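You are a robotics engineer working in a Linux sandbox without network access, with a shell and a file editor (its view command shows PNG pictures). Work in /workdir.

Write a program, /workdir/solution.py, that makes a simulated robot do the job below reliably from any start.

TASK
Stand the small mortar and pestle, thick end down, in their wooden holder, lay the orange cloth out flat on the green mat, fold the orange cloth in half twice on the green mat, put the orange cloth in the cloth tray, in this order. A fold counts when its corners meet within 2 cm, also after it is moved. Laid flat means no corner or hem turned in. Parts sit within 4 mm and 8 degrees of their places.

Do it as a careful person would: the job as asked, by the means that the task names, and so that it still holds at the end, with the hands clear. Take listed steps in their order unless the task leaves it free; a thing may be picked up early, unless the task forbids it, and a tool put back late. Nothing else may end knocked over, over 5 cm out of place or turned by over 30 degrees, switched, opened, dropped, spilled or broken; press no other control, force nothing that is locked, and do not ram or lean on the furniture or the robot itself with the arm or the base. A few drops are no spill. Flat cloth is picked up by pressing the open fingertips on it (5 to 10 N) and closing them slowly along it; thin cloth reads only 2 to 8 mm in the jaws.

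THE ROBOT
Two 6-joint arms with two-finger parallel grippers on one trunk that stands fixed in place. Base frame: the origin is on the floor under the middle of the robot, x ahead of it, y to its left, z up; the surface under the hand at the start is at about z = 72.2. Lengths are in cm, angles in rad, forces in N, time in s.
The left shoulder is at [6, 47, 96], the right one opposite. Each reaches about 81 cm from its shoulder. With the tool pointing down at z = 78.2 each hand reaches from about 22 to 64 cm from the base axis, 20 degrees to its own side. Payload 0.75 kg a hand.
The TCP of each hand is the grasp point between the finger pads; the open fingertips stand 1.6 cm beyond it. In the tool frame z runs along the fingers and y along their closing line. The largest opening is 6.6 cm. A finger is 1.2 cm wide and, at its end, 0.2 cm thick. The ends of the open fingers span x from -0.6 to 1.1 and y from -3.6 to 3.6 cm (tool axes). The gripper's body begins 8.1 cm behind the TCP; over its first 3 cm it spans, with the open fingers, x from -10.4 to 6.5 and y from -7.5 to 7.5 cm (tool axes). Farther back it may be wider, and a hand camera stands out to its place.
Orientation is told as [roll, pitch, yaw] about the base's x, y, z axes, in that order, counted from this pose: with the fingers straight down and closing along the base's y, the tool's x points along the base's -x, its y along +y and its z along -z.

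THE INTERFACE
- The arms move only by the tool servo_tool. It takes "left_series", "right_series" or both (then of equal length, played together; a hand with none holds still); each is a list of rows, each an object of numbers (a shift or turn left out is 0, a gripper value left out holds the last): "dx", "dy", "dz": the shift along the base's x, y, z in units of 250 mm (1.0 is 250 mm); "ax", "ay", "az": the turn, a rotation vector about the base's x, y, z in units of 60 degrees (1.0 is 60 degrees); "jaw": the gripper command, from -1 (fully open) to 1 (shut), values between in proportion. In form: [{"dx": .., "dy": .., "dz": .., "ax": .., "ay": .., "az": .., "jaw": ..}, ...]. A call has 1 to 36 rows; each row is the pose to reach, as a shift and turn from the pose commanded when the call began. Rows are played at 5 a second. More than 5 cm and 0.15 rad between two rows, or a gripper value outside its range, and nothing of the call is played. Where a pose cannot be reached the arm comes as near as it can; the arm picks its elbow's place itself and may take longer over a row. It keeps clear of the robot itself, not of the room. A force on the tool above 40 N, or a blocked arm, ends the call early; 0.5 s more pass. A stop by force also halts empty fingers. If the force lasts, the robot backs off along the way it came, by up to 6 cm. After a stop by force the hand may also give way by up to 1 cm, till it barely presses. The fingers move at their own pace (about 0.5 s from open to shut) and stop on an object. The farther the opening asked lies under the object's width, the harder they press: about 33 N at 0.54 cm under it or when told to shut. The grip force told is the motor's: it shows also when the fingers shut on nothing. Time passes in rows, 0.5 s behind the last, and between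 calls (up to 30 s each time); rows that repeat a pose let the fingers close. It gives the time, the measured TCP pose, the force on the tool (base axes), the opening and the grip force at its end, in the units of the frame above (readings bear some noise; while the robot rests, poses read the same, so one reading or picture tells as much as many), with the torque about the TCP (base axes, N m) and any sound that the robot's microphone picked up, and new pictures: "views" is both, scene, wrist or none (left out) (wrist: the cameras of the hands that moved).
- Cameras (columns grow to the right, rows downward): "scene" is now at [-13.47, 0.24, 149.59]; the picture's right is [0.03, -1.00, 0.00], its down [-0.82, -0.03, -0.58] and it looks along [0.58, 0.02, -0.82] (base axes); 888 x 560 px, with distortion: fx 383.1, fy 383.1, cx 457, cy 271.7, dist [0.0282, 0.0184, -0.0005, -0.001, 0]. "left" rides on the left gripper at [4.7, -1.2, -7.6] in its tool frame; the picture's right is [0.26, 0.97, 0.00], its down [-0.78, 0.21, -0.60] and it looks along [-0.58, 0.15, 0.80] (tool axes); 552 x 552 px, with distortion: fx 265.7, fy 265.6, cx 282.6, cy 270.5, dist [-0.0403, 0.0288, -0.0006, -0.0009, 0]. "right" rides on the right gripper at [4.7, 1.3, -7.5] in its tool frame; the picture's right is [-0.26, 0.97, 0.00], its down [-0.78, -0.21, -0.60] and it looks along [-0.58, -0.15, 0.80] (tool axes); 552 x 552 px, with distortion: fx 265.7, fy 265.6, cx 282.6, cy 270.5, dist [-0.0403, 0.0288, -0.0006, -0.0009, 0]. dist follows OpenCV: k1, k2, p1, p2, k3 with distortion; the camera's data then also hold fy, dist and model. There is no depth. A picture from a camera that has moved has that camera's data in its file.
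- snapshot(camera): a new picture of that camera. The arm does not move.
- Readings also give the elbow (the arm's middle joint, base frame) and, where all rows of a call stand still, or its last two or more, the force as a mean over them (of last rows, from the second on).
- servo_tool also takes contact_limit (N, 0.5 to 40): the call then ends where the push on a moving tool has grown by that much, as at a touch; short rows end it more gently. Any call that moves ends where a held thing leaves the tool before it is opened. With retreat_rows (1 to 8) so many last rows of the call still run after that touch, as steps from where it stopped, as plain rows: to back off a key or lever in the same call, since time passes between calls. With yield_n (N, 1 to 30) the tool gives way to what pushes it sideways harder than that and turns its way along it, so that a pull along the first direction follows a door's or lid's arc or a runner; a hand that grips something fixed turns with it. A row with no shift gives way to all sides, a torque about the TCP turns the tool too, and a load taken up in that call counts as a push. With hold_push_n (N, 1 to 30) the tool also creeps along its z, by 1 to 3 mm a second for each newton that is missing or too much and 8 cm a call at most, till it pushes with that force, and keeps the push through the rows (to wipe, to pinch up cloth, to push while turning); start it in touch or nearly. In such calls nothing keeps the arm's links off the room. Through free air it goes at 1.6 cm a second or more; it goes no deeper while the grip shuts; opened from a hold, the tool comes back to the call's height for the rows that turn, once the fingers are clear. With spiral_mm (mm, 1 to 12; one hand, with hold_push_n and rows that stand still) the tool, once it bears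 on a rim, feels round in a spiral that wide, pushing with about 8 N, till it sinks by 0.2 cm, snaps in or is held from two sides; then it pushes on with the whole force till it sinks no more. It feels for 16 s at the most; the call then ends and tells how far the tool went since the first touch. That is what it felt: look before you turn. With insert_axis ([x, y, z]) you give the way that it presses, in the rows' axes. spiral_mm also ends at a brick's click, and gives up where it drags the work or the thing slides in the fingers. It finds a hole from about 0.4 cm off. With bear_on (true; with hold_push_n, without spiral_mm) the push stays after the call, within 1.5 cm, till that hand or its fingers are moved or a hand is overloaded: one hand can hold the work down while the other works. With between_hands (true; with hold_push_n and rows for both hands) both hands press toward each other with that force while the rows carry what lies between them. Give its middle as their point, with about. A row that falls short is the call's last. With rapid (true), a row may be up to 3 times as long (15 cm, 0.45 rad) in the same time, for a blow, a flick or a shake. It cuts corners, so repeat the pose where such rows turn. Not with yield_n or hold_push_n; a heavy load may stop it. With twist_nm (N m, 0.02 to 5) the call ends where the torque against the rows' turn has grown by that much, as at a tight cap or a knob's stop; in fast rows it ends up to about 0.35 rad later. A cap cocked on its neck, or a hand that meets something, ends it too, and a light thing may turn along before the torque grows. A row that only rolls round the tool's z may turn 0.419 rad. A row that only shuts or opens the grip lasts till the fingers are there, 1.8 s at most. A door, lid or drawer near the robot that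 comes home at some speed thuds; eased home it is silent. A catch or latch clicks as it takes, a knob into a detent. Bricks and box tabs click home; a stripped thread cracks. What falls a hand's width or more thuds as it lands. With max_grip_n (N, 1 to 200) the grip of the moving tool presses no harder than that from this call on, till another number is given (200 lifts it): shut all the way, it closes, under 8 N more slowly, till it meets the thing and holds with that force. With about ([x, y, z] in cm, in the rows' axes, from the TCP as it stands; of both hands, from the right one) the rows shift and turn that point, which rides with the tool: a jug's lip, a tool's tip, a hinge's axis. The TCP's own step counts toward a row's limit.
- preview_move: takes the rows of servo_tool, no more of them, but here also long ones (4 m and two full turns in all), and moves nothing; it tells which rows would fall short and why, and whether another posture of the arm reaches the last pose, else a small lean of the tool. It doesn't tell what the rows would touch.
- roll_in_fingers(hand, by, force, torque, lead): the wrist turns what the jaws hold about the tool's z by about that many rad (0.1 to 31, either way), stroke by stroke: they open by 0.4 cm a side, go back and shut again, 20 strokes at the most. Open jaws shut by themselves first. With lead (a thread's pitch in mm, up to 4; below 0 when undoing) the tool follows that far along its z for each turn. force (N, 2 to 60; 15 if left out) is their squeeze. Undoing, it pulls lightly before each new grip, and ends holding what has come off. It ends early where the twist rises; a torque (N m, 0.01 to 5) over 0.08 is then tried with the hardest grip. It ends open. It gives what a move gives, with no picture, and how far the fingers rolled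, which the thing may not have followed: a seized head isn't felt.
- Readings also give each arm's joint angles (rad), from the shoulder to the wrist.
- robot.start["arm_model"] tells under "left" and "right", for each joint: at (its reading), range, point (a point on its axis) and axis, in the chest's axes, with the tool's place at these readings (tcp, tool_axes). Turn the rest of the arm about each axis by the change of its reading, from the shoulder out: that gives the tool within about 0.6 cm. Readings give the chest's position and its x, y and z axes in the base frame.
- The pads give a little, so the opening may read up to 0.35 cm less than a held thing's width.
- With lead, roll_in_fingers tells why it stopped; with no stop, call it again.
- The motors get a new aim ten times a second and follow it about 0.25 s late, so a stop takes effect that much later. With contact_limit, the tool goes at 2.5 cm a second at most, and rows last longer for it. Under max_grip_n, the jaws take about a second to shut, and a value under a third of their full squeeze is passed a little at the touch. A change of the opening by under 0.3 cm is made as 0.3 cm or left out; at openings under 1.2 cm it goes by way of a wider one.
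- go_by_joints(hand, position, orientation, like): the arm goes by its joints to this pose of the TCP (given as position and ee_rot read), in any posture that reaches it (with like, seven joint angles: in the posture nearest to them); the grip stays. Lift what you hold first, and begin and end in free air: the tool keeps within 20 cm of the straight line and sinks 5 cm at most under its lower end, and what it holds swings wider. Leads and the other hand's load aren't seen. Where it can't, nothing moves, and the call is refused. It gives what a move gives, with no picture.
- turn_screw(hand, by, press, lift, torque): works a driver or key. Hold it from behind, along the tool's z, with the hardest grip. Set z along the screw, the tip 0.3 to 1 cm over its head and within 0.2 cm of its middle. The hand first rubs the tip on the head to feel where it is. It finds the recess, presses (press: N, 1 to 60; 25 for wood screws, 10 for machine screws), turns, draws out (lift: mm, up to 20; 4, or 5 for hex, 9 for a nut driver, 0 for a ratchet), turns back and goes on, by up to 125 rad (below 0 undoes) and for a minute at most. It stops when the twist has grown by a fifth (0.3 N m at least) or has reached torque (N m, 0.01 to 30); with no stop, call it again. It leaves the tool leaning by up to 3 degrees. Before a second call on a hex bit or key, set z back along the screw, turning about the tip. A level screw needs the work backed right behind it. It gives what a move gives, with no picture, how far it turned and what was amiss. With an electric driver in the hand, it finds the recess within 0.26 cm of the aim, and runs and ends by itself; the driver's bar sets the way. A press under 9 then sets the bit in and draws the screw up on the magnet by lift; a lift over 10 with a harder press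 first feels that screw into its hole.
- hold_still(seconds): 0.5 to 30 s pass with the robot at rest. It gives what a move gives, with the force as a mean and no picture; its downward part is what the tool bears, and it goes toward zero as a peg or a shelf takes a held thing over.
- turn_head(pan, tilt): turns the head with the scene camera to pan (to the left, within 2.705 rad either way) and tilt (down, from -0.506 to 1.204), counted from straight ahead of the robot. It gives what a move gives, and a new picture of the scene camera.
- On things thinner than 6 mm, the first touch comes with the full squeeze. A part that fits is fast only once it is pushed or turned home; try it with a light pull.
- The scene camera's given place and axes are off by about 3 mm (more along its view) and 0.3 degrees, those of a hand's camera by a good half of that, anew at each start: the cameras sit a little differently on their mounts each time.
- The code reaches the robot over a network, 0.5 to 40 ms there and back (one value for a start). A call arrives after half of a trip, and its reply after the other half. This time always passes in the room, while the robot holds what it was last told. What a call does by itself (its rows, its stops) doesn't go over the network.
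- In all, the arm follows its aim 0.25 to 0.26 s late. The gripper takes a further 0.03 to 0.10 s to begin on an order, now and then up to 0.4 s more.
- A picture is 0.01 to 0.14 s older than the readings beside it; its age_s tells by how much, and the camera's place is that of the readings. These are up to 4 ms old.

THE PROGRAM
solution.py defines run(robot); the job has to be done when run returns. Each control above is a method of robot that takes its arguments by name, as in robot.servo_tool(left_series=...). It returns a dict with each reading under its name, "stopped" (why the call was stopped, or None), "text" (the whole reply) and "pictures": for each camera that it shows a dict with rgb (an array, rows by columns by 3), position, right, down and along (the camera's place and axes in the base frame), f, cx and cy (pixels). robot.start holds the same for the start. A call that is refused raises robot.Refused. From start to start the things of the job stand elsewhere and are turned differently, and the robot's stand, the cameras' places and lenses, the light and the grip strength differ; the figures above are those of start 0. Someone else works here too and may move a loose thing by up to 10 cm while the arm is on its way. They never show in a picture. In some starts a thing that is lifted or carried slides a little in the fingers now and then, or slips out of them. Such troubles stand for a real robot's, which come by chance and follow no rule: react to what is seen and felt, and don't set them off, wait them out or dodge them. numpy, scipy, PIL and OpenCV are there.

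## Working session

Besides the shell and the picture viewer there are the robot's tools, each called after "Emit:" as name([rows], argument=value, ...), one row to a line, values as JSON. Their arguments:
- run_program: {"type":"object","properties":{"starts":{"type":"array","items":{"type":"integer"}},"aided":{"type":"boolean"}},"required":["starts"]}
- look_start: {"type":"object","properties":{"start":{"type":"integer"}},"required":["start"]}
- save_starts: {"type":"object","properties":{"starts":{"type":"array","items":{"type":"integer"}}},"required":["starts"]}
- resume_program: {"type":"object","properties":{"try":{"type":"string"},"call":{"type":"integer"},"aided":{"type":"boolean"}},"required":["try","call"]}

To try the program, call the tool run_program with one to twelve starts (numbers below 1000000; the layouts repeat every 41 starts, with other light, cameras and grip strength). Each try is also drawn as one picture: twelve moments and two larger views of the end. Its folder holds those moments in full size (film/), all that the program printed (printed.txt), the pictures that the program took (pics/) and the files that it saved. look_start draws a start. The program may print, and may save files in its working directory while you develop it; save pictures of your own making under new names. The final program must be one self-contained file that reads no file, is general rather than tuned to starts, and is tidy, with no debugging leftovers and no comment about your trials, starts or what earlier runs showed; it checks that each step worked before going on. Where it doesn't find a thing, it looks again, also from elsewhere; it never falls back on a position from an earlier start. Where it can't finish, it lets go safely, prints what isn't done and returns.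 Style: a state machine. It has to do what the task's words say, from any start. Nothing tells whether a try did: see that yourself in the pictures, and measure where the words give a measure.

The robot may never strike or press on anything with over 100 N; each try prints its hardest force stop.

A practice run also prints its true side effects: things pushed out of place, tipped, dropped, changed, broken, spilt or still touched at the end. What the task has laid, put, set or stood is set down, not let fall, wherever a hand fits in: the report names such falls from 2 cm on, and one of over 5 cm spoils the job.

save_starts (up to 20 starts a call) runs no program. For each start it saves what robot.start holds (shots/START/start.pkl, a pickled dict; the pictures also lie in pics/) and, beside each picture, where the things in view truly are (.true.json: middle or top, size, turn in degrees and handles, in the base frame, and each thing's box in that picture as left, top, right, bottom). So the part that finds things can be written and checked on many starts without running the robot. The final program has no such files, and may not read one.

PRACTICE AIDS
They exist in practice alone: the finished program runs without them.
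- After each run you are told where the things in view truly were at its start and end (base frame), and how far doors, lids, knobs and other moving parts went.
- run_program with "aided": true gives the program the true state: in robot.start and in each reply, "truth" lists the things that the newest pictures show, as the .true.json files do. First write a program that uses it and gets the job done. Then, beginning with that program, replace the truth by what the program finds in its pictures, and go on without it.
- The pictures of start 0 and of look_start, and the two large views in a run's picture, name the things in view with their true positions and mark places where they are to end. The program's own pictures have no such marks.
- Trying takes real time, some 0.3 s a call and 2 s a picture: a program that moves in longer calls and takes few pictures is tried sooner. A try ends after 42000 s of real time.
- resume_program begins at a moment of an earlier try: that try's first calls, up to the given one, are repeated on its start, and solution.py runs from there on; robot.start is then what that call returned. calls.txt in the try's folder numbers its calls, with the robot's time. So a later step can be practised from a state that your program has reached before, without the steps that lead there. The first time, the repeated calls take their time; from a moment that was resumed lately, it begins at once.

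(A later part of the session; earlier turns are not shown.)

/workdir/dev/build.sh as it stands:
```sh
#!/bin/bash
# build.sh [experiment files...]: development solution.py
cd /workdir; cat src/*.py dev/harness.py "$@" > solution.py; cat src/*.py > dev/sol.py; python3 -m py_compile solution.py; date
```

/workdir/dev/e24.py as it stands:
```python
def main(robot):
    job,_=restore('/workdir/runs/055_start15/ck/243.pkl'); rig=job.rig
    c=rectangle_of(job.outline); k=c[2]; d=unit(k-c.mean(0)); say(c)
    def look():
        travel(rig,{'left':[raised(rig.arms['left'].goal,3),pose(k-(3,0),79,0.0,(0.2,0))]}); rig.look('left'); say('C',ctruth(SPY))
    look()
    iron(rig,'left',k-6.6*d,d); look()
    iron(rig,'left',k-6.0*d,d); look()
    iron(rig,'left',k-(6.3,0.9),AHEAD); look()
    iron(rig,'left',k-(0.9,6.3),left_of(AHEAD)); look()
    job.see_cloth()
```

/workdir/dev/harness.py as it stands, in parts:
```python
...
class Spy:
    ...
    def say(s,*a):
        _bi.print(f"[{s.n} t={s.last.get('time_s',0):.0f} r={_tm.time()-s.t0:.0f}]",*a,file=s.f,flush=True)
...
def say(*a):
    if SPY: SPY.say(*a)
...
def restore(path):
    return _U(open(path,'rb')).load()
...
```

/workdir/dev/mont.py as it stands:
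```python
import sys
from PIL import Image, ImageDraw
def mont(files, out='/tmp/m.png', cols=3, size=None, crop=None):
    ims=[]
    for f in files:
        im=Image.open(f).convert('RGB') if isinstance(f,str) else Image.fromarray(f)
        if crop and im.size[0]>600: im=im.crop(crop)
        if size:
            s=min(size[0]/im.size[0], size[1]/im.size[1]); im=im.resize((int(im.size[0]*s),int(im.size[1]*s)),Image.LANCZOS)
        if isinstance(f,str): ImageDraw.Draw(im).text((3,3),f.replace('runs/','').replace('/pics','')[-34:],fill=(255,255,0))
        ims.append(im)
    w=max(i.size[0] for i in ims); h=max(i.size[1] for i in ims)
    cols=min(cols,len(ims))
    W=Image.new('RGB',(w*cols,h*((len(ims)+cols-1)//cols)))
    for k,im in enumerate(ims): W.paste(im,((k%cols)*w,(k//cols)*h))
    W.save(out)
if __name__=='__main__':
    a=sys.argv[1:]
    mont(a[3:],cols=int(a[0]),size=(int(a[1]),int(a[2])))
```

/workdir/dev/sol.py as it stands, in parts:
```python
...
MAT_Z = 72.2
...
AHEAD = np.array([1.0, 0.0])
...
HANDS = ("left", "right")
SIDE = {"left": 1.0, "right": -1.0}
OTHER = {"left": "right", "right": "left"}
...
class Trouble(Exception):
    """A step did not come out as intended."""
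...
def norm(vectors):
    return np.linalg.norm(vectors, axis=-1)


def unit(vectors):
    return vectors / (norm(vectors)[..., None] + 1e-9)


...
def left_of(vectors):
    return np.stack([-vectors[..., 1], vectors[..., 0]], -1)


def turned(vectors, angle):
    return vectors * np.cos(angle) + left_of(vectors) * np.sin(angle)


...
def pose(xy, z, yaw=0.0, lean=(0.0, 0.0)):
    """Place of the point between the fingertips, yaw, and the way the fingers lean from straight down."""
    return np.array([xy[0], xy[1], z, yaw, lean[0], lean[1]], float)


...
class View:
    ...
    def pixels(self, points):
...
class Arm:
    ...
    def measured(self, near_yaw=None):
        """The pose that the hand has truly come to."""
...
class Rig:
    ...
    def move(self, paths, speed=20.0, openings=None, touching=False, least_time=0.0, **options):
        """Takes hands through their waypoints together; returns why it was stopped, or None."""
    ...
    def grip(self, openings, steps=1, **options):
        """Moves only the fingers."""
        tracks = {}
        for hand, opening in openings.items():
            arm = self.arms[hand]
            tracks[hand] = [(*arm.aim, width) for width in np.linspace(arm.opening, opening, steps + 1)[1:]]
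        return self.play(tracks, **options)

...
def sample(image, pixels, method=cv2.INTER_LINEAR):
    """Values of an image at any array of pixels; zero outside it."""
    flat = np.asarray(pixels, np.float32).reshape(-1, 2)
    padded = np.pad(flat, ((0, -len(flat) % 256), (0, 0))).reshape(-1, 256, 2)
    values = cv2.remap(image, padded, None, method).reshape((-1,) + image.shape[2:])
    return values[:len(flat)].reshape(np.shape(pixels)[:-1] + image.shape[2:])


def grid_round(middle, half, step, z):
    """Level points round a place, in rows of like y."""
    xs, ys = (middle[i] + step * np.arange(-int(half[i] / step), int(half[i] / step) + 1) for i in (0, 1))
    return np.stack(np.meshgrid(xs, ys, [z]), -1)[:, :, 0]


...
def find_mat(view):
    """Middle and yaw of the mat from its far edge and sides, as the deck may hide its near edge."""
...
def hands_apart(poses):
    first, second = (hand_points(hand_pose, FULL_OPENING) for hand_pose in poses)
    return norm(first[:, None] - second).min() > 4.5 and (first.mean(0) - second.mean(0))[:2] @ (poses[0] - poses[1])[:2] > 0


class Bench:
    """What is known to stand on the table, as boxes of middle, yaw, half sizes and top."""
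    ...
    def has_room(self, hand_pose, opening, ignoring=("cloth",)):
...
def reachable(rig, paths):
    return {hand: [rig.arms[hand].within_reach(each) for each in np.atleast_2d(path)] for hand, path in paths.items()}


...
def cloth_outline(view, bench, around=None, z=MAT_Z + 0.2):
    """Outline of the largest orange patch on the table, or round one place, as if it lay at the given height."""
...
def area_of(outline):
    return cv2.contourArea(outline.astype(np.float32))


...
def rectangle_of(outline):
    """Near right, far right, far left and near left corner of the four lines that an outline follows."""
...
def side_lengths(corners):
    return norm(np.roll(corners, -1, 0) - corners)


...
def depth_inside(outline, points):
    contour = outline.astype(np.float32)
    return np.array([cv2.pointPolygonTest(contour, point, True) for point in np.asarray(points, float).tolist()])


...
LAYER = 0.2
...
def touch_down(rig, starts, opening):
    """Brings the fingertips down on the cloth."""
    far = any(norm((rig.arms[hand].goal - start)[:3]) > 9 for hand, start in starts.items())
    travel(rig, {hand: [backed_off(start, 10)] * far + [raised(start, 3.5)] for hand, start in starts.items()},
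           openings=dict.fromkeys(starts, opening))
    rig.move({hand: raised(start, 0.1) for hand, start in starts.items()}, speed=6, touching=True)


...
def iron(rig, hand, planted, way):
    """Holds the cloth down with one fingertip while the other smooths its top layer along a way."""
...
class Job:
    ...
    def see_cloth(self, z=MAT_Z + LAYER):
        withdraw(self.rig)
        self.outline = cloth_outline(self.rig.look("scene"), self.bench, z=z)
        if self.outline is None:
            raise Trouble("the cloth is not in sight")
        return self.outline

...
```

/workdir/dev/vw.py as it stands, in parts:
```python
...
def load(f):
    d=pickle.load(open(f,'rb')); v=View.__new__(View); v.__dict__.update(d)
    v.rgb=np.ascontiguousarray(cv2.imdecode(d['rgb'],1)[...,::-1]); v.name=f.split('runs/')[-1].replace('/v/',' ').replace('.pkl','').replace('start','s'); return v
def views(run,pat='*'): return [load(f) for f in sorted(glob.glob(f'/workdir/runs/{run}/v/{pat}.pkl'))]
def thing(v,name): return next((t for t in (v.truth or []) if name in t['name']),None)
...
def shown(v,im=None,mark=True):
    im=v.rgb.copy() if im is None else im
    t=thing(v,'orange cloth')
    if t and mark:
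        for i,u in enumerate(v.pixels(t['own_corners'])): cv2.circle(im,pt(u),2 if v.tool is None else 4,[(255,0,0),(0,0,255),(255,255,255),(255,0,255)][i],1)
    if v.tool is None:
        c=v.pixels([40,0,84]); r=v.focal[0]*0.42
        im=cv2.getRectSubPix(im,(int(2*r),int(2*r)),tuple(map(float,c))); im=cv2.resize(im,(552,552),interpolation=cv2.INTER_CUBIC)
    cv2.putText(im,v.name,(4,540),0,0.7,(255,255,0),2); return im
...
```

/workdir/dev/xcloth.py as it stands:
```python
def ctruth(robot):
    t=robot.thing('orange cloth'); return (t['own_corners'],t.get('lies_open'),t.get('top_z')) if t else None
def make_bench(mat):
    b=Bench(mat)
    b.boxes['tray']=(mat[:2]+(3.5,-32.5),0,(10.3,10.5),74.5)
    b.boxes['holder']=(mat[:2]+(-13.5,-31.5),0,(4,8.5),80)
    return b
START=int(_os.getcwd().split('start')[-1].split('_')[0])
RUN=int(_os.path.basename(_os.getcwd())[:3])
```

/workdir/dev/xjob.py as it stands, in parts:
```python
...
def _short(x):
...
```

Emit:
run_program(starts=[0,1,3,6,7,8,11,12,13,14,17,18], aided=true)

```text
start 0: the program ran to its end; ended at 386 s after 266 calls; force stops 0; side effects: none; picture: runs/058_start0/film.png
truly, at the start (base frame, cm): small cream mortar middle [32.1, 36.3, 73.7], turned 0.0 degrees; small cream pestle middle [24.6, 53.8, 75.5], turned 50.0 degrees; orange cloth middle [47.8, 42.5, 74.2], its own corners [[53.9, 39.0, 72.4], [45.2, 35.8, 72.1], [47.1, 39.7, 79.6], [51.4, 54.2, 72.1]], 23% lying open; green mat top [41.5, 8.0, 72.2], turned -90.0 degrees; cloth tray top [45.0, -24.5, 72.4], turned -90.0 degrees; wooden mortar holder middle [28.0, -23.5, 73.7], turned -90.0 degrees; cloth tray middle [45.0, -24.5, 73.2], turned -90.0 degrees
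truly, at the end (base frame, cm): small cream mortar middle [28.2, -19.4, 74.5], turned 0.0 degrees; small cream pestle middle [28.2, -28.5, 76.3], turned 51.0 degrees; orange cloth middle [41.4, 2.9, 72.3], its own corners [[55.4, 20.1, 72.5], [24.1, 16.7, 72.3], [27.6, -14.2, 72.3], [56.5, -9.7, 74.5]], 100% lying open; green mat top [41.5, 8.0, 72.2], turned -90.0 degrees; cloth tray top [45.0, -24.5, 72.4], turned -90.0 degrees; wooden mortar holder middle [28.2, -23.7, 73.7], turned -90.0 degrees; cloth tray middle [45.0, -24.5, 73.2], turned -90.0 degrees

start 1: the program ran to its end; ended at 321 s after 228 calls; force stops 0; side effects: none; picture: runs/058_start1/film.png
truly, at the start (base frame, cm): small cream mortar middle [27.0, 35.4, 73.7], turned -101.0 degrees; small cream pestle middle [26.9, 50.8, 75.5], turned -38.0 degrees; orange cloth middle [40.0, 44.3, 74.1], its own corners [[47.2, 44.2, 72.1], [41.4, 35.3, 72.1], [36.5, 46.5, 77.0], [36.4, 57.1, 72.3]], 20% lying open; green mat top [36.5, 8.0, 72.2], turned -90.0 degrees; cloth tray top [40.0, -24.5, 72.4], turned -90.0 degrees; wooden mortar holder middle [23.0, -23.5, 73.7], turned -90.0 degrees; cloth tray middle [40.0, -24.5, 73.2], turned -90.0 degrees
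truly, at the end (base frame, cm): small cream mortar middle [23.1, -19.2, 74.5], turned -102.0 degrees; small cream pestle middle [22.8, -28.3, 76.3], turned -37.0 degrees; orange cloth middle [39.7, 5.3, 72.3], its own corners [[56.7, -8.9, 72.8], [54.0, 22.2, 72.5], [22.8, 19.6, 72.5], [25.5, -11.8, 72.3]], 100% lying open; green mat top [36.5, 8.0, 72.2], turned -90.0 degrees; cloth tray top [40.0, -24.5, 72.4], turned -90.0 degrees; wooden mortar holder middle [22.9, -23.5, 73.7], turned -91.0 degrees; cloth tray middle [40.0, -24.5, 73.2], turned -90.0 degrees

start 3: the program ran to its end; ended at 399 s after 267 calls; force stops 0; side effects: none; picture: runs/058_start3/film.png
truly, at the start (base frame, cm): small cream mortar middle [28.4, 29.6, 73.7], turned -89.0 degrees; small cream pestle middle [23.9, 39.4, 75.5], turned 176.0 degrees; orange cloth middle [39.2, 35.7, 73.8], its own corners [[44.5, 31.4, 72.1], [35.0, 28.9, 72.1], [39.9, 28.5, 78.1], [44.3, 47.7, 72.1]], 26% lying open; green mat top [36.5, 3.0, 72.2], turned -90.0 degrees; cloth tray top [40.0, -29.5, 72.4], turned -90.0 degrees; wooden mortar holder middle [23.0, -28.5, 73.7], turned -90.0 degrees; cloth tray middle [40.0, -29.5, 73.2], turned -90.0 degrees
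truly, at the end (base frame, cm): small cream mortar middle [23.1, -24.4, 74.5], turned -66.0 degrees; small cream pestle middle [23.1, -33.3, 76.3], turned 176.0 degrees; orange cloth middle [38.5, -0.8, 72.4], its own corners [[25.0, 14.3, 72.3], [27.5, -17.1, 72.3], [54.7, -15.1, 72.3], [51.7, 13.4, 72.3]], 92% lying open; green mat top [36.5, 3.0, 72.2], turned -90.0 degrees; cloth tray top [41.4, -30.3, 72.4], turned -93.0 degrees; wooden mortar holder middle [23.1, -28.5, 73.7], turned -90.0 degrees; cloth tray middle [41.4, -30.3, 73.2], turned -93.0 degrees

start 6: the program ran to its end; ended at 419 s after 250 calls; force stops 1, the hardest at 40 N; side effects: none; picture: runs/058_start6/film.png
truly, at the start (base frame, cm): small cream mortar middle [33.3, 34.3, 73.7], turned -107.0 degrees; small cream pestle middle [25.7, 46.7, 75.5], turned 114.0 degrees; orange cloth middle [46.1, 40.1, 74.2], its own corners [[52.3, 38.0, 72.2], [44.3, 33.7, 72.1], [43.5, 42.2, 75.4], [45.5, 54.4, 72.1]], 21% lying open; green mat top [41.5, 8.0, 72.2], turned -90.0 degrees; cloth tray top [45.0, -24.5, 72.4], turned -90.0 degrees; wooden mortar holder middle [28.0, -23.5, 73.7], turned -90.0 degrees; cloth tray middle [45.0, -24.5, 73.2], turned -90.0 degrees
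truly, at the end (base frame, cm): small cream mortar middle [27.9, -19.1, 74.5], turned -113.0 degrees; small cream pestle middle [28.0, -28.0, 76.3], turned 118.0 degrees; orange cloth middle [45.0, 15.5, 73.1], its own corners [[39.4, 11.4, 72.5], [50.3, 35.8, 72.4], [33.7, 10.6, 72.3], [42.5, -3.7, 73.7]], 45% lying open; green mat top [41.5, 8.0, 72.2], turned -90.0 degrees; cloth tray top [45.0, -24.5, 72.4], turned -90.0 degrees; wooden mortar holder middle [28.0, -23.3, 73.7], turned -90.0 degrees; cloth tray middle [45.0, -24.5, 73.2], turned -90.0 degrees

start 7: the program ran to its end; ended at 400 s after 269 calls; force stops 0; side effects: none; picture: runs/058_start7/film.png
truly, at the start (base frame, cm): small cream mortar middle [26.0, 38.3, 73.7], turned -70.0 degrees; small cream pestle middle [26.4, 50.8, 75.5], turned -6.0 degrees; orange cloth middle [48.7, 43.8, 74.2], its own corners [[54.7, 39.8, 72.1], [46.8, 34.9, 72.1], [44.1, 41.0, 77.0], [53.9, 55.8, 72.1]], 22% lying open; green mat top [41.5, 8.0, 72.2], turned -90.0 degrees; cloth tray top [45.0, -24.5, 72.4], turned -90.0 degrees; wooden mortar holder middle [28.0, -23.5, 73.7], turned -90.0 degrees; cloth tray middle [45.0, -24.5, 73.2], turned -90.0 degrees
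truly, at the end (base frame, cm): small cream mortar middle [28.1, -18.8, 74.5], turned -68.0 degrees; small cream pestle middle [28.0, -27.6, 76.3], turned -1.0 degrees; orange cloth middle [42.9, 5.9, 72.4], its own corners [[28.1, -10.4, 72.5], [27.1, 20.9, 72.7], [57.2, 21.8, 74.0], [57.3, -6.5, 72.3]], 96% lying open; green mat top [41.5, 8.0, 72.2], turned -90.0 degrees; cloth tray top [45.0, -24.5, 72.4], turned -90.0 degrees; wooden mortar holder middle [28.1, -22.8, 73.7], turned -90.0 degrees; cloth tray middle [45.0, -24.5, 73.2], turned -90.0 degrees

start 8: the program ran to its end; ended at 347 s after 252 calls; force stops 0; side effects: none; picture: runs/058_start8/film.png
truly, at the start (base frame, cm): small cream mortar middle [32.5, 35.2, 73.7], turned -96.0 degrees; small cream pestle middle [27.6, 46.5, 75.5], turned 39.0 degrees; orange cloth middle [47.3, 43.9, 74.1], its own corners [[53.7, 40.7, 72.5], [46.0, 34.6, 72.1], [45.0, 45.0, 78.5], [51.3, 57.1, 72.2]], 22% lying open; green mat top [41.5, 8.0, 72.2], turned -90.0 degrees; cloth tray top [45.0, -24.5, 72.4], turned -90.0 degrees; wooden mortar holder middle [28.0, -23.5, 73.7], turned -90.0 degrees; cloth tray middle [45.0, -24.5, 73.2], turned -90.0 degrees
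truly, at the end (base frame, cm): small cream mortar middle [28.2, -19.4, 74.5], turned -93.0 degrees; small cream pestle middle [28.3, -28.4, 76.3], turned 38.0 degrees; orange cloth middle [41.3, 1.3, 72.8], its own corners [[27.1, -8.5, 72.8], [24.6, 14.8, 72.3], [56.1, 16.1, 72.4], [52.8, -6.8, 74.4]], 83% lying open; green mat top [41.5, 8.0, 72.2], turned -90.0 degrees; cloth tray top [45.0, -24.5, 72.4], turned -90.0 degrees; wooden mortar holder middle [28.2, -23.7, 73.7], turned -90.0 degrees; cloth tray middle [45.0, -24.5, 73.2], turned -90.0 degrees

start 11: the program ran to its end; ended at 258 s after 219 calls; force stops 0; side effects: none; picture: runs/058_start11/film.png
truly, at the start (base frame, cm): small cream mortar middle [26.0, 36.5, 73.7], turned -98.0 degrees; small cream pestle middle [34.3, 55.0, 75.5], turned -49.0 degrees; orange cloth middle [47.7, 42.7, 74.0], its own corners [[52.3, 38.8, 72.2], [43.6, 35.4, 72.1], [51.7, 35.9, 77.2], [53.9, 51.6, 72.1]], 26% lying open; green mat top [41.5, 8.0, 72.2], turned -90.0 degrees; cloth tray top [45.0, -24.5, 72.4], turned -90.0 degrees; wooden mortar holder middle [28.0, -23.5, 73.7], turned -90.0 degrees; cloth tray middle [45.0, -24.5, 73.2], turned -90.0 degrees
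truly, at the end (base frame, cm): small cream mortar middle [27.9, -19.3, 74.5], turned -88.0 degrees; small cream pestle middle [21.8, 14.0, 73.0], turned -94.0 degrees; orange cloth middle [47.7, 42.7, 74.0], its own corners [[52.3, 38.8, 72.2], [43.6, 35.4, 72.1], [51.7, 35.9, 77.2], [53.9, 51.6, 72.1]], 26% lying open; green mat top [41.5, 8.0, 72.2], turned -90.0 degrees; cloth tray top [45.0, -24.5, 72.4], turned -90.0 degrees; wooden mortar holder middle [28.0, -23.5, 73.7], turned -90.0 degrees; cloth tray middle [45.0, -24.5, 73.2], turned -90.0 degrees

start 12: the program ran to its end; ended at 293 s after 210 calls; force stops 0; side effects: none; picture: runs/058_start12/film.png
truly, at the start (base frame, cm): small cream mortar middle [22.4, 29.6, 73.7], turned -96.0 degrees; small cream pestle middle [24.2, 36.1, 75.5], turned -118.0 degrees; orange cloth middle [38.6, 37.3, 73.8], its own corners [[44.8, 34.3, 72.4], [36.8, 30.4, 72.1], [47.1, 38.0, 73.1], [42.5, 49.9, 72.2]], 25% lying open; green mat top [36.5, 3.0, 72.2], turned -90.0 degrees; cloth tray top [40.0, -29.5, 72.4], turned -90.0 degrees; wooden mortar holder middle [23.0, -28.5, 73.7], turned -90.0 degrees; cloth tray middle [40.0, -29.5, 73.2], turned -90.0 degrees
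truly, at the end (base frame, cm): small cream mortar middle [23.5, -24.2, 74.5], turned -74.0 degrees; small cream pestle middle [23.1, -33.3, 76.3], turned -120.0 degrees; orange cloth middle [40.3, 1.2, 72.4], its own corners [[26.7, -13.7, 72.3], [55.0, -14.8, 72.4], [56.2, 15.6, 73.3], [28.7, 17.4, 72.7]], 94% lying open; green mat top [36.5, 3.0, 72.2], turned -90.0 degrees; cloth tray top [40.0, -29.5, 72.4], turned -90.0 degrees; wooden mortar holder middle [23.3, -28.5, 73.7], turned -91.0 degrees; cloth tray middle [40.0, -29.5, 73.2], turned -90.0 degrees

start 13: the program ran to its end; ended at 435 s after 274 calls; force stops 0; side effects: none; picture: runs/058_start13/film.png
truly, at the start (base frame, cm): small cream mortar middle [28.1, 38.0, 73.7], turned -101.0 degrees; small cream pestle middle [28.9, 46.3, 75.5], turned 32.0 degrees; orange cloth middle [46.5, 43.6, 74.1], its own corners [[53.2, 41.7, 72.1], [46.2, 34.4, 72.1], [47.3, 39.5, 78.2], [44.9, 57.1, 72.1]], 23% lying open; green mat top [41.5, 8.0, 72.2], turned -90.0 degrees; cloth tray top [45.0, -24.5, 72.4], turned -90.0 degrees; wooden mortar holder middle [28.0, -23.5, 73.7], turned -90.0 degrees; cloth tray middle [45.0, -24.5, 73.2], turned -90.0 degrees
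truly, at the end (base frame, cm): small cream mortar middle [27.9, -19.4, 74.5], turned -103.0 degrees; small cream pestle middle [27.8, -28.5, 76.3], turned 33.0 degrees; orange cloth middle [49.3, 3.5, 72.7], its own corners [[49.8, -10.8, 73.7], [39.1, -10.0, 73.2], [35.9, 18.6, 72.3], [54.5, 18.1, 73.1]], 66% lying open; green mat top [41.5, 8.0, 72.2], turned -90.0 degrees; cloth tray top [45.0, -24.5, 72.4], turned -90.0 degrees; wooden mortar holder middle [27.9, -23.7, 73.7], turned -91.0 degrees; cloth tray middle [45.0, -24.5, 73.2], turned -90.0 degrees

start 14: the program ran to its end; ended at 396 s after 262 calls; force stops 0; side effects: none; picture: runs/058_start14/film.png
truly, at the start (base frame, cm): small cream mortar middle [25.1, 22.6, 73.7], turned -112.0 degrees; small cream pestle middle [26.8, 36.7, 75.5], turned 151.0 degrees; orange cloth middle [39.9, 27.1, 74.1], its own corners [[46.4, 26.9, 72.1], [46.1, 20.7, 72.1], [32.7, 24.3, 72.1], [40.7, 40.9, 72.2]], 23% lying open; green mat top [36.5, -7.0, 72.2], turned -90.0 degrees; cloth tray top [40.0, -39.5, 72.4], turned -90.0 degrees; leaflet middle [71.1, -4.0, 85.3], turned 90.0 degrees; cloth tray middle [40.0, -39.5, 73.2], turned -90.0 degrees; wooden mortar holder middle [23.0, -38.5, 73.7], turned -90.0 degrees
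truly, at the end (base frame, cm): small cream mortar middle [23.1, -34.3, 74.5], turned -125.0 degrees; small cream pestle middle [23.3, -43.2, 76.3], turned -176.0 degrees; orange cloth middle [40.2, -9.5, 72.4], its own corners [[57.0, 4.9, 72.6], [49.0, -19.8, 72.4], [23.7, -24.1, 72.3], [25.8, 7.2, 73.3]], 98% lying open; green mat top [36.5, -7.0, 72.2], turned -90.0 degrees; cloth tray top [40.0, -39.5, 72.4], turned -90.0 degrees; wooden mortar holder middle [23.1, -38.4, 73.7], turned -90.0 degrees; cloth tray middle [40.0, -39.5, 73.2], turned -90.0 degrees

start 17: the program ran to its end; ended at 366 s after 243 calls; force stops 0; side effects: none; picture: runs/058_start17/film.png
truly, at the start (base frame, cm): small cream mortar middle [29.1, 37.8, 73.7], turned -100.0 degrees; small cream pestle middle [25.2, 54.1, 75.5], turned -85.0 degrees; orange cloth middle [40.6, 41.1, 74.1], its own corners [[46.8, 39.7, 73.5], [39.7, 32.9, 72.1], [35.5, 37.2, 75.1], [46.0, 52.9, 72.1]], 20% lying open; green mat top [41.5, 8.0, 72.2], turned -90.0 degrees; cloth tray top [45.0, -24.5, 72.4], turned -90.0 degrees; wooden mortar holder middle [28.0, -23.5, 73.7], turned -90.0 degrees; cloth tray middle [45.0, -24.5, 73.2], turned -90.0 degrees
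truly, at the end (base frame, cm): small cream mortar middle [27.9, -19.0, 74.5], turned -97.0 degrees; small cream pestle middle [28.1, -27.9, 76.3], turned -86.0 degrees; orange cloth middle [46.0, -4.1, 73.0], its own corners [[28.5, 5.1, 72.3], [38.8, -7.5, 73.7], [51.3, -13.9, 74.5], [56.1, 3.4, 72.3]], 62% lying open; green mat top [41.5, 8.0, 72.2], turned -90.0 degrees; cloth tray top [45.0, -24.5, 72.4], turned -90.0 degrees; wooden mortar holder middle [28.0, -23.1, 73.7], turned -90.0 degrees; cloth tray middle [45.0, -24.5, 73.2], turned -90.0 degrees

start 18: the program ran to its end; ended at 301 s after 220 calls; force stops 0; side effects: none; picture: runs/058_start18/film.png
truly, at the start (base frame, cm): small cream mortar middle [25.4, 37.5, 73.7], turned -101.0 degrees; small cream pestle middle [34.4, 40.6, 75.5], turned -80.0 degrees; orange cloth middle [45.5, 44.4, 74.1], its own corners [[50.1, 38.9, 72.1], [41.6, 37.5, 72.1], [41.4, 41.5, 75.8], [53.2, 55.1, 72.1]], 20% lying open; green mat top [41.5, 8.0, 72.2], turned -90.0 degrees; cloth tray top [45.0, -24.5, 72.4], turned -90.0 degrees; wooden mortar holder middle [28.0, -23.5, 73.7], turned -90.0 degrees; cloth tray middle [45.0, -24.5, 73.2], turned -90.0 degrees
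truly, at the end (base frame, cm): small cream mortar middle [27.9, -19.5, 74.5], turned -102.0 degrees; small cream pestle middle [27.8, -28.6, 76.3], turned -81.0 degrees; orange cloth middle [39.8, 8.0, 72.3], its own corners [[23.9, 23.7, 72.3], [55.4, 23.9, 72.3], [55.9, -7.5, 72.3], [24.4, -8.0, 72.3]], 99% lying open; green mat top [41.5, 8.0, 72.2], turned -90.0 degrees; cloth tray top [45.0, -24.5, 72.4], turned -90.0 degrees; wooden mortar holder middle [27.8, -23.8, 73.7], turned -91.0 degrees; cloth tray middle [45.0, -24.5, 73.2], turned -90.0 degrees
```

```bash
cd /workdir; dev/lg '058*' "TROUB|checkpoint (fold)|Error|force" 130; cd dev; FROM=1 python3 top.py 3.4 12 '058*'
```

```text
== 058_start0
[47 t=54 r=66] TROUBLE the mortar is not where it was
== 058_start1
[228 t=321 r=541] checkpoint fold_once
== 058_start11
[83 t=101 r=107] TROUBLE the mortar slipped out of the fingers
[138 t=163 r=172] TROUBLE the pestle slipped out of the fingers
[157 t=183 r=196] TROUBLE the pestle is not where it was
[178 t=211 r=226] TROUBLE the pestle slipped out of the fingers
[208 t=246 r=269] TROUBLE the left hand cannot reach [27.2 -0. 83.2 0.1 -0.7 -0.1]
[218 t=257 r=283] TROUBLE the left hand cannot reach [27.2 -0. 83.2 0.1 -0.7 -0.1]
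== 058_start12
[210 t=293 r=493] checkpoint fold_once
== 058_start13
[42 t=50 r=64] TROUBLE the mortar is not where it was
== 058_start14
== 058_start17
== 058_start18
[220 t=301 r=503] checkpoint fold_once
== 058_start3
[43 t=47 r=55] TROUBLE the mortar is not where it was
== 058_start6
[89 t=103 r=113] STOPPED stopped in row 1 right hand: the force on the tool passed its limit at 40 N the readings are from after t
== 058_start7
[75 t=90 r=106] TROUBLE the mortar is not where it was
[269 t=400 r=726] checkpoint fold_once
== 058_start8
[51 t=61 r=72] TROUBLE the mortar slipped out of the fingers
[213 t=264 r=362] TROUBLE the right hand cannot reach [30.6 16.8 72.7 0.9 0.4 0.4]
[222 t=279 r=380] TROUBLE the right hand cannot reach [30.4 17.2 72.6 0.9 0.4 0.4]
```

View /tmp/m.png

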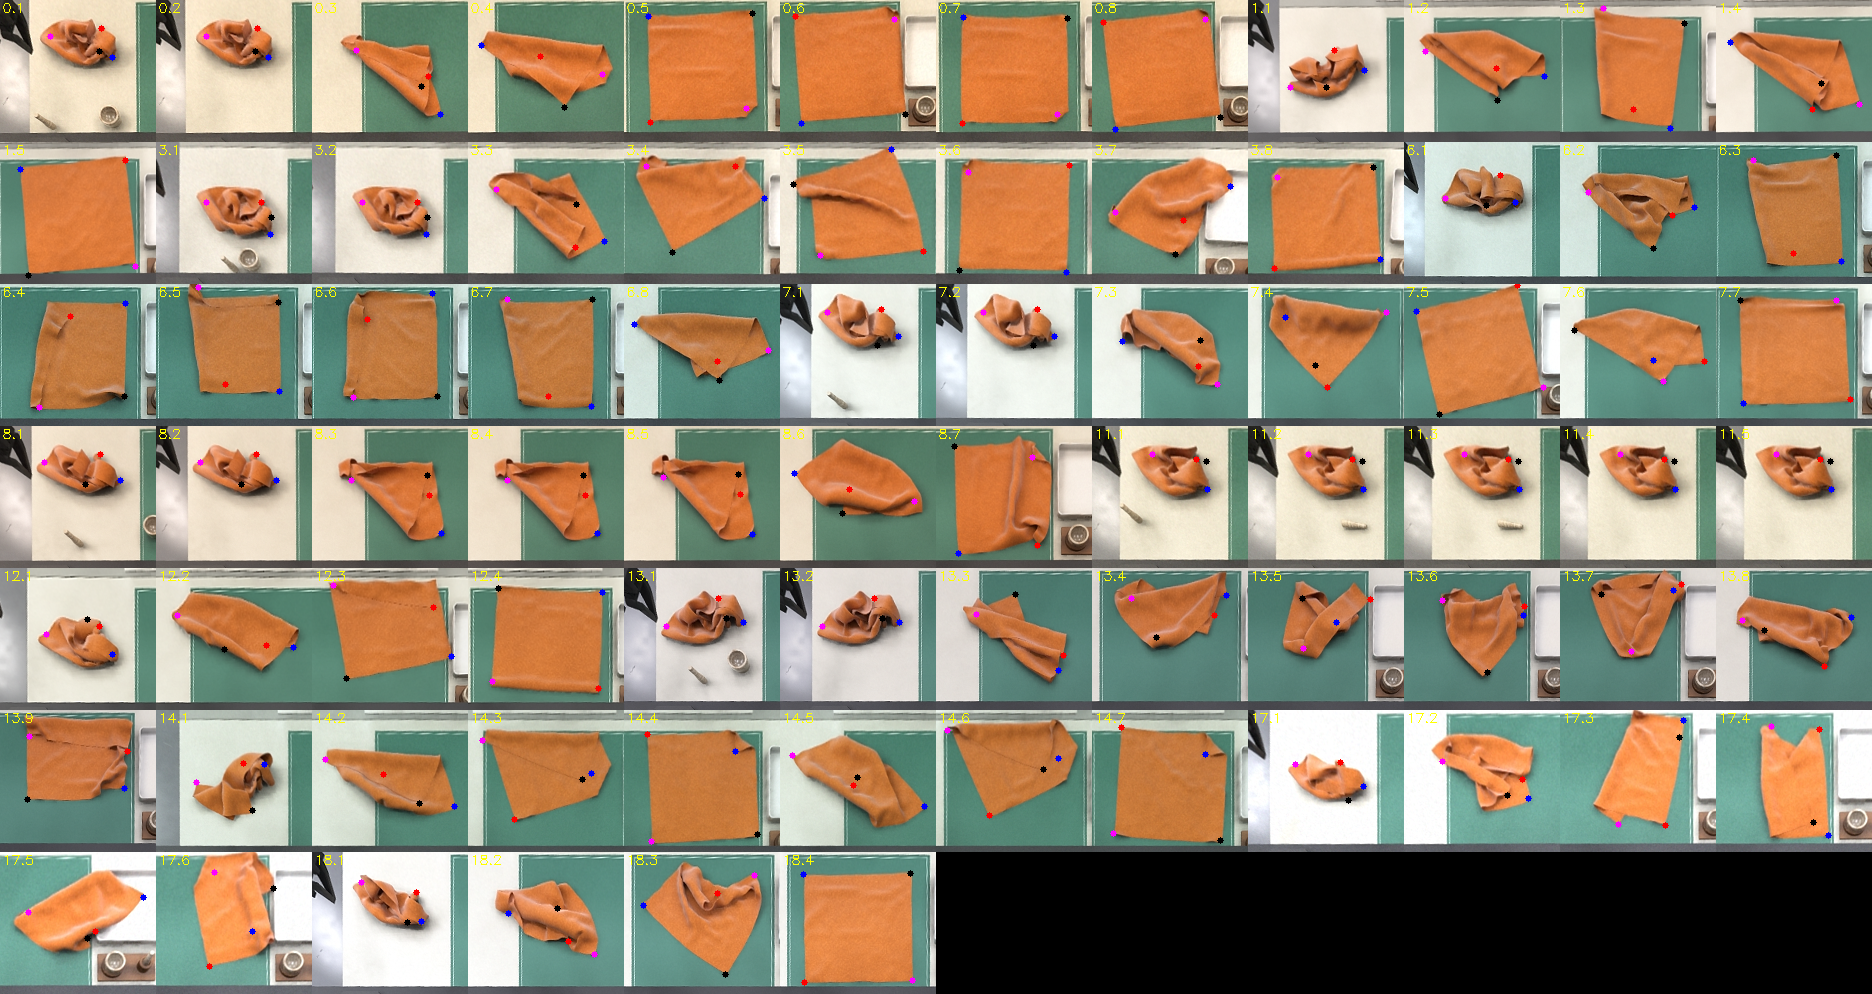

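```bash
cd /workdir
cat > dev/xstroke.py <<'E'
def stroke(rig,bench,outline,start,end,force=2.0,opening=0.0):
    way=unit(end-start)
    holds=start-np.outer(np.arange(22,8,-1.0),way); hold=holds[np.argmax(depth_inside(outline,holds)>2)]
    hands=sorted(HANDS,key=lambda hand:norm(end-rig.arms[hand].shoulder[:2])-norm(hold-rig.arms[hand].shoulder[:2]))
    for hand,lean,yaw in product(hands,(0.0,0.2,0.4),(0.0,-0.8,0.8,-1.6)):
        other=OTHER[hand]
        try:
            paths=reachable(rig,{hand:[pose(xy,MAT_Z+LAYER,yaw*SIDE[hand],-0.15*AHEAD*(end[0]<27)) for xy in (start,end)],other:pose(hold,MAT_Z+LAYER,0.0,lean*way)})
        except Trouble: continue
        if hands_apart([p[0] for p in paths.values()]) and all(bench.has_room(x,0) for p in paths.values() for x in p): break
    else: raise Trouble('no stroke')
    say('stroke',hand,_short(paths))
    touch_down(rig,{h:p[0] for h,p in paths.items()},opening)
    rig.grip({other:opening},steps=3,hold_push_n=8,bear_on=True)
    rig.move({hand:paths[hand]},speed=5,touching=True,hold_push_n=force)
    say('end',_short([a.measured() for a in rig.arms.values()]),_short([a.force for a in rig.arms.values()]))
def square_round(outline,S=31.0):
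    best=[]
    for a in np.arange(-0.78,0.79,0.01):
        loc=turned(outline,-a); lo,hi=loc.min(0),loc.max(0)
        for s in product((0,1),repeat=2):
            mid=np.where(s,hi-S/2,lo+S/2); d=S/2-np.abs(loc-mid).max(1)
            best.append((np.minimum(np.abs(d),0.8).sum(),a,mid))
    _,a,mid=min(best,key=lambda b:b[0])
    return turned(mid+S/2*np.array([(-1,-1),(1,-1),(1,1),(-1,1)]),a)
def groom(job,**k):
    o=job.outline; sq=square_round(o); ring=np.concatenate([np.linspace(sq[i-1],sq[i],8,endpoint=False) for i in range(4)])
    d=depth_inside(o,ring); P=ring[np.argmin(d)]; Q=o[np.argmin(norm(o-P))]; way=unit(P-Q); L=-d.min()
    aside=left_of(way)*(left_of(way)@unit(sq.mean(0)-P))*1.8
    say('groom',P,Q,L)
    stroke(job.rig,job.bench,o,Q-(L+2.5)*way+aside,P+0.3*way+aside,**k); job.see_cloth()
E
cat > dev/e25.py <<'E'
def main(robot):
    job,_=restore(sorted(_gl.glob(f'/workdir/runs/058_start{START}/ck/*.pkl'))[-1]); job.see_cloth()
    groom(job); groom(job)
E
dev/build.sh dev/xcloth.py dev/xjob.py dev/xstroke.py dev/e25.py
```

```text
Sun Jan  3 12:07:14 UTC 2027
```

Emit:
resume_program(try="058_start0", call=266, aided=true)

```text
start 0: the program ran to its end; ended at 399 s after 7 calls; force stops 0; side effects: none; picture: runs/059_start0/film.png
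truly, at the start (base frame, cm): small cream mortar middle [32.1, 36.3, 73.7], turned 0.0 degrees; small cream pestle middle [24.6, 53.8, 75.5], turned 50.0 degrees; orange cloth middle [47.8, 42.5, 74.2], its own corners [[53.9, 39.0, 72.4], [45.2, 35.8, 72.1], [47.1, 39.7, 79.6], [51.4, 54.2, 72.1]], 23% lying open; green mat top [41.5, 8.0, 72.2], turned -90.0 degrees; cloth tray top [45.0, -24.5, 72.4], turned -90.0 degrees; wooden mortar holder middle [28.0, -23.5, 73.7], turned -90.0 degrees; cloth tray middle [45.0, -24.5, 73.2], turned -90.0 degrees
truly, at the end (base frame, cm): small cream mortar middle [28.2, -19.4, 74.5], turned 0.0 degrees; small cream pestle middle [28.2, -28.5, 76.3], turned 51.0 degrees; orange cloth middle [40.5, 3.6, 72.4], its own corners [[52.9, 21.0, 72.5], [23.2, 17.2, 72.3], [26.7, -12.1, 72.3], [55.7, -8.6, 74.5]], 93% lying open; green mat top [41.5, 8.0, 72.2], turned -90.0 degrees; cloth tray top [45.0, -24.5, 72.4], turned -90.0 degrees; wooden mortar holder middle [28.2, -23.7, 73.7], turned -90.0 degrees; cloth tray middle [45.0, -24.5, 73.2], turned -90.0 degrees
Traceback (most recent call last):
  File "solution.py", line 1760, in run
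    try: main(SPY)
         ~~~~^^^^^
  File "solution.py", line 1837, in main
    groom(job); groom(job)
                ~~~~~^^^^^
  File "solution.py", line 1834, in groom
    stroke(job.rig,job.bench,o,Q-(L+2.5)*way+aside,P+0.3*way+aside,**k); job.see_cloth()
    ~~~~~~^^^^^^^^^^^^^^^^^^^^^^^^^^^^^^^^^^^^^^^^^^^^^^^^^^^^^^^^^^^^^
  File "solution.py", line 1814, in stroke
    else: raise Trouble('no stroke')
          ^^^^^^^^^^^^^^^^^^^^^^^^^^
<run_path>.Trouble: no stroke
```

Emit:
resume_program(try="058_start14", call=262, aided=true)

```text
start 14: the program ran to its end; ended at 396 s after 1 calls; force stops 0; side effects: none; picture: runs/060_start14/film.png
truly, at the start (base frame, cm): small cream mortar middle [25.1, 22.6, 73.7], turned -112.0 degrees; small cream pestle middle [26.8, 36.7, 75.5], turned 151.0 degrees; orange cloth middle [39.9, 27.1, 74.1], its own corners [[46.4, 26.9, 72.1], [46.1, 20.7, 72.1], [32.7, 24.3, 72.1], [40.7, 40.9, 72.2]], 23% lying open; green mat top [36.5, -7.0, 72.2], turned -90.0 degrees; cloth tray top [40.0, -39.5, 72.4], turned -90.0 degrees; leaflet middle [71.1, -4.0, 85.3], turned 90.0 degrees; cloth tray middle [40.0, -39.5, 73.2], turned -90.0 degrees; wooden mortar holder middle [23.0, -38.5, 73.7], turned -90.0 degrees
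truly, at the end (base frame, cm): small cream mortar middle [23.1, -34.3, 74.5], turned -125.0 degrees; small cream pestle middle [23.3, -43.2, 76.3], turned -176.0 degrees; orange cloth middle [40.2, -9.5, 72.4], its own corners [[57.0, 4.9, 72.6], [49.0, -19.8, 72.4], [23.7, -24.1, 72.3], [25.8, 7.2, 73.3]], 98% lying open; green mat top [36.5, -7.0, 72.2], turned -90.0 degrees; cloth tray top [40.0, -39.5, 72.4], turned -90.0 degrees; wooden mortar holder middle [23.1, -38.4, 73.7], turned -90.0 degrees; cloth tray middle [40.0, -39.5, 73.2], turned -90.0 degrees
Traceback (most recent call last):
  File "solution.py", line 1760, in run
    try: main(SPY)
         ~~~~^^^^^
  File "solution.py", line 1837, in main
    groom(job); groom(job)
    ~~~~~^^^^^
  File "solution.py", line 1834, in groom
    stroke(job.rig,job.bench,o,Q-(L+2.5)*way+aside,P+0.3*way+aside,**k); job.see_cloth()
    ~~~~~~^^^^^^^^^^^^^^^^^^^^^^^^^^^^^^^^^^^^^^^^^^^^^^^^^^^^^^^^^^^^^
  File "solution.py", line 1814, in stroke
    else: raise Trouble('no stroke')
          ^^^^^^^^^^^^^^^^^^^^^^^^^^
<run_path>.Trouble: no stroke
```

```bash
cd /workdir; for r in 059 060; do dev/lg "$r*" "stroke|groom|end |STOP|Error|Trouble|line" 260; done; cd dev; FROM=0 python3 top.py 6.5 6 '059*' '060*'
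```

```text
== 059_start0
[1 t=386 r=1] groom [24.52 17.03] [25.12 16.47] 0.8117052947048206
[1 t=386 r=1] stroke left {'left': [[27.63, 14.31, 72.4, 0.0, -0.15, -0.0], [24.4, 17.33, 72.4, 0.0, -0.15, -0.0]], 'right': [[43.73, -0.68, 72.4, 0.0, 0.06, 0.07]]}
[5 t=395 r=15] end [[25.17, 16.42, 72.45, 0.01, -0.13, -0.03], [43.72, 0.01, 72.41, 0.0, 0.07, 0.09]] [[8.5, -8.7, 4.9], [-9.2, -10.1, 9.2]]
[7 t=399 r=21] groom [ 27.95 -14.58] [ 27.97 -12.09] 2.488278665139651
 File "solution.py", line 1760, in run
 File "solution.py", line 1837, in main
 groomjob; groomjob
 File "solution.py", line 1834, in groom
 strokejob.rig,job.bench,o,Q-L+2.5*way+aside,P+0.3*way+aside,**k; job.see_cloth
 File "solution.py", line 1814, in stroke
 else: raise Trouble'no stroke'
<run_path>.Trouble: no stroke
== 060_start14
[1 t=396 r=1] groom [ 53.91 -25.84] [ 51.18 -23.27] 3.746922497756813
 File "solution.py", line 1760, in run
 File "solution.py", line 1837, in main
 groomjob; groomjob
 File "solution.py", line 1834, in groom
 strokejob.rig,job.bench,o,Q-L+2.5*way+aside,P+0.3*way+aside,**k; job.see_cloth
 File "solution.py", line 1814, in stroke
 else: raise Trouble'no stroke'
<run_path>.Trouble: no stroke
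```

View /tmp/m.png

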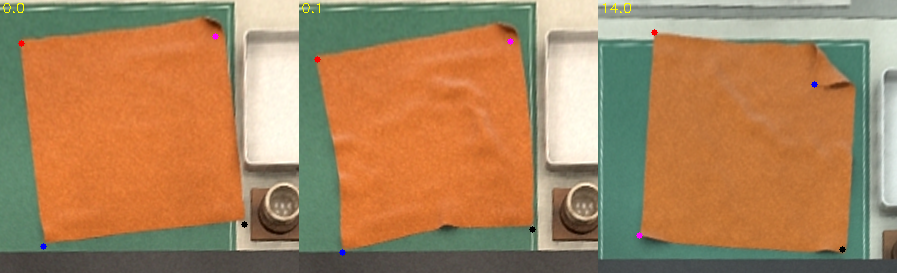

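```bash
cd /workdir
cat > dev/t.py <<'E'
from vw import *
import top,json
print([t for t in json.load(open(glob.glob('/workdir/shots/14/pics/*scene*.true.json')[0]))['things'] if 'leaf' in t['name']] if 0 else '')
ims=[]
for run in ('055_start15','055_start16','056*','057*','058*','009*'):
  for v in views(run,'*scene'):
    t=thing(v,'orange cloth')
    if not t or (t.get('lies_open') or 0)<0.88: continue
    b=Bench(find_mat(v) if find_mat(v) is not None else np.array([39.,0,0])); b.boxes['holder']=(b.mat[:2]+(-13.5,-31.5),0,(4,8.5),80)
    o=cloth_outline(v,b)
    if area_of(o)<790: continue
    g=grid_round(o.mean(0),(19,19),0.25,72.4); red=sample(cv2.GaussianBlur(v.rgb[...,0].astype(np.float32),(0,0),0.8),v.pixels(g))
    ins=(depth_inside(o,g[...,:2].reshape(-1,2))>0.5).reshape(red.shape)
    dev=(1-red/np.median(red[ins]))*ins
    im=sample(v.rgb,v.pixels(g)); im[dev>0.08]=(255,255,0); im[dev>0.14]=(255,0,0); im[dev>0.22]=(0,0,255)
    im=np.ascontiguousarray(im[::-1,::-1].transpose(1,0,2)); c=rectangle_of(o); C=np.array(t['own_corners'])
    for k,at in zip(c,((100,140),(100,22),(25,22),(25,140))):
        cv2.putText(im,'%.1f'%(C[np.argmin(norm(C[:,:2]-k)),2]-72.3),(at[0],at[1]+(20 if at[1]<50 else -22)),0,0.4,(0,0,0),1)
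        cv2.putText(im,'%.1f'%-depth_inside(o,[k])[0],(at[0],at[1]+(-12 if at[1]<50 else 10)),0,0.4,(255,255,255),1)
    cv2.putText(im,v.name[1:11],(30,68),0,0.4,(255,255,255),1); cv2.putText(im,'%.1f %.0f'%(side_lengths(c).min(),area_of(o)),(38,90),0,0.45,(0,0,0),1); ims.append(im)
mont(ims,cols=10)
E
cd dev; python3 t.py; grep -h -A14 leaflet ../shots/14/pics/*scene*.true.json | tr -d ' \n' | grep -o '"name":"leaflet[^}]*' | cut -c1-300
```

```text
"name":"leaflet","centre":[71.1,-4.0,85.3],"size":[42.0,19.3,26.5],"yaw":90.0,"tilt":0,"foot_top_z":[72.0,98.5],"box":[297,101,512,232]
```

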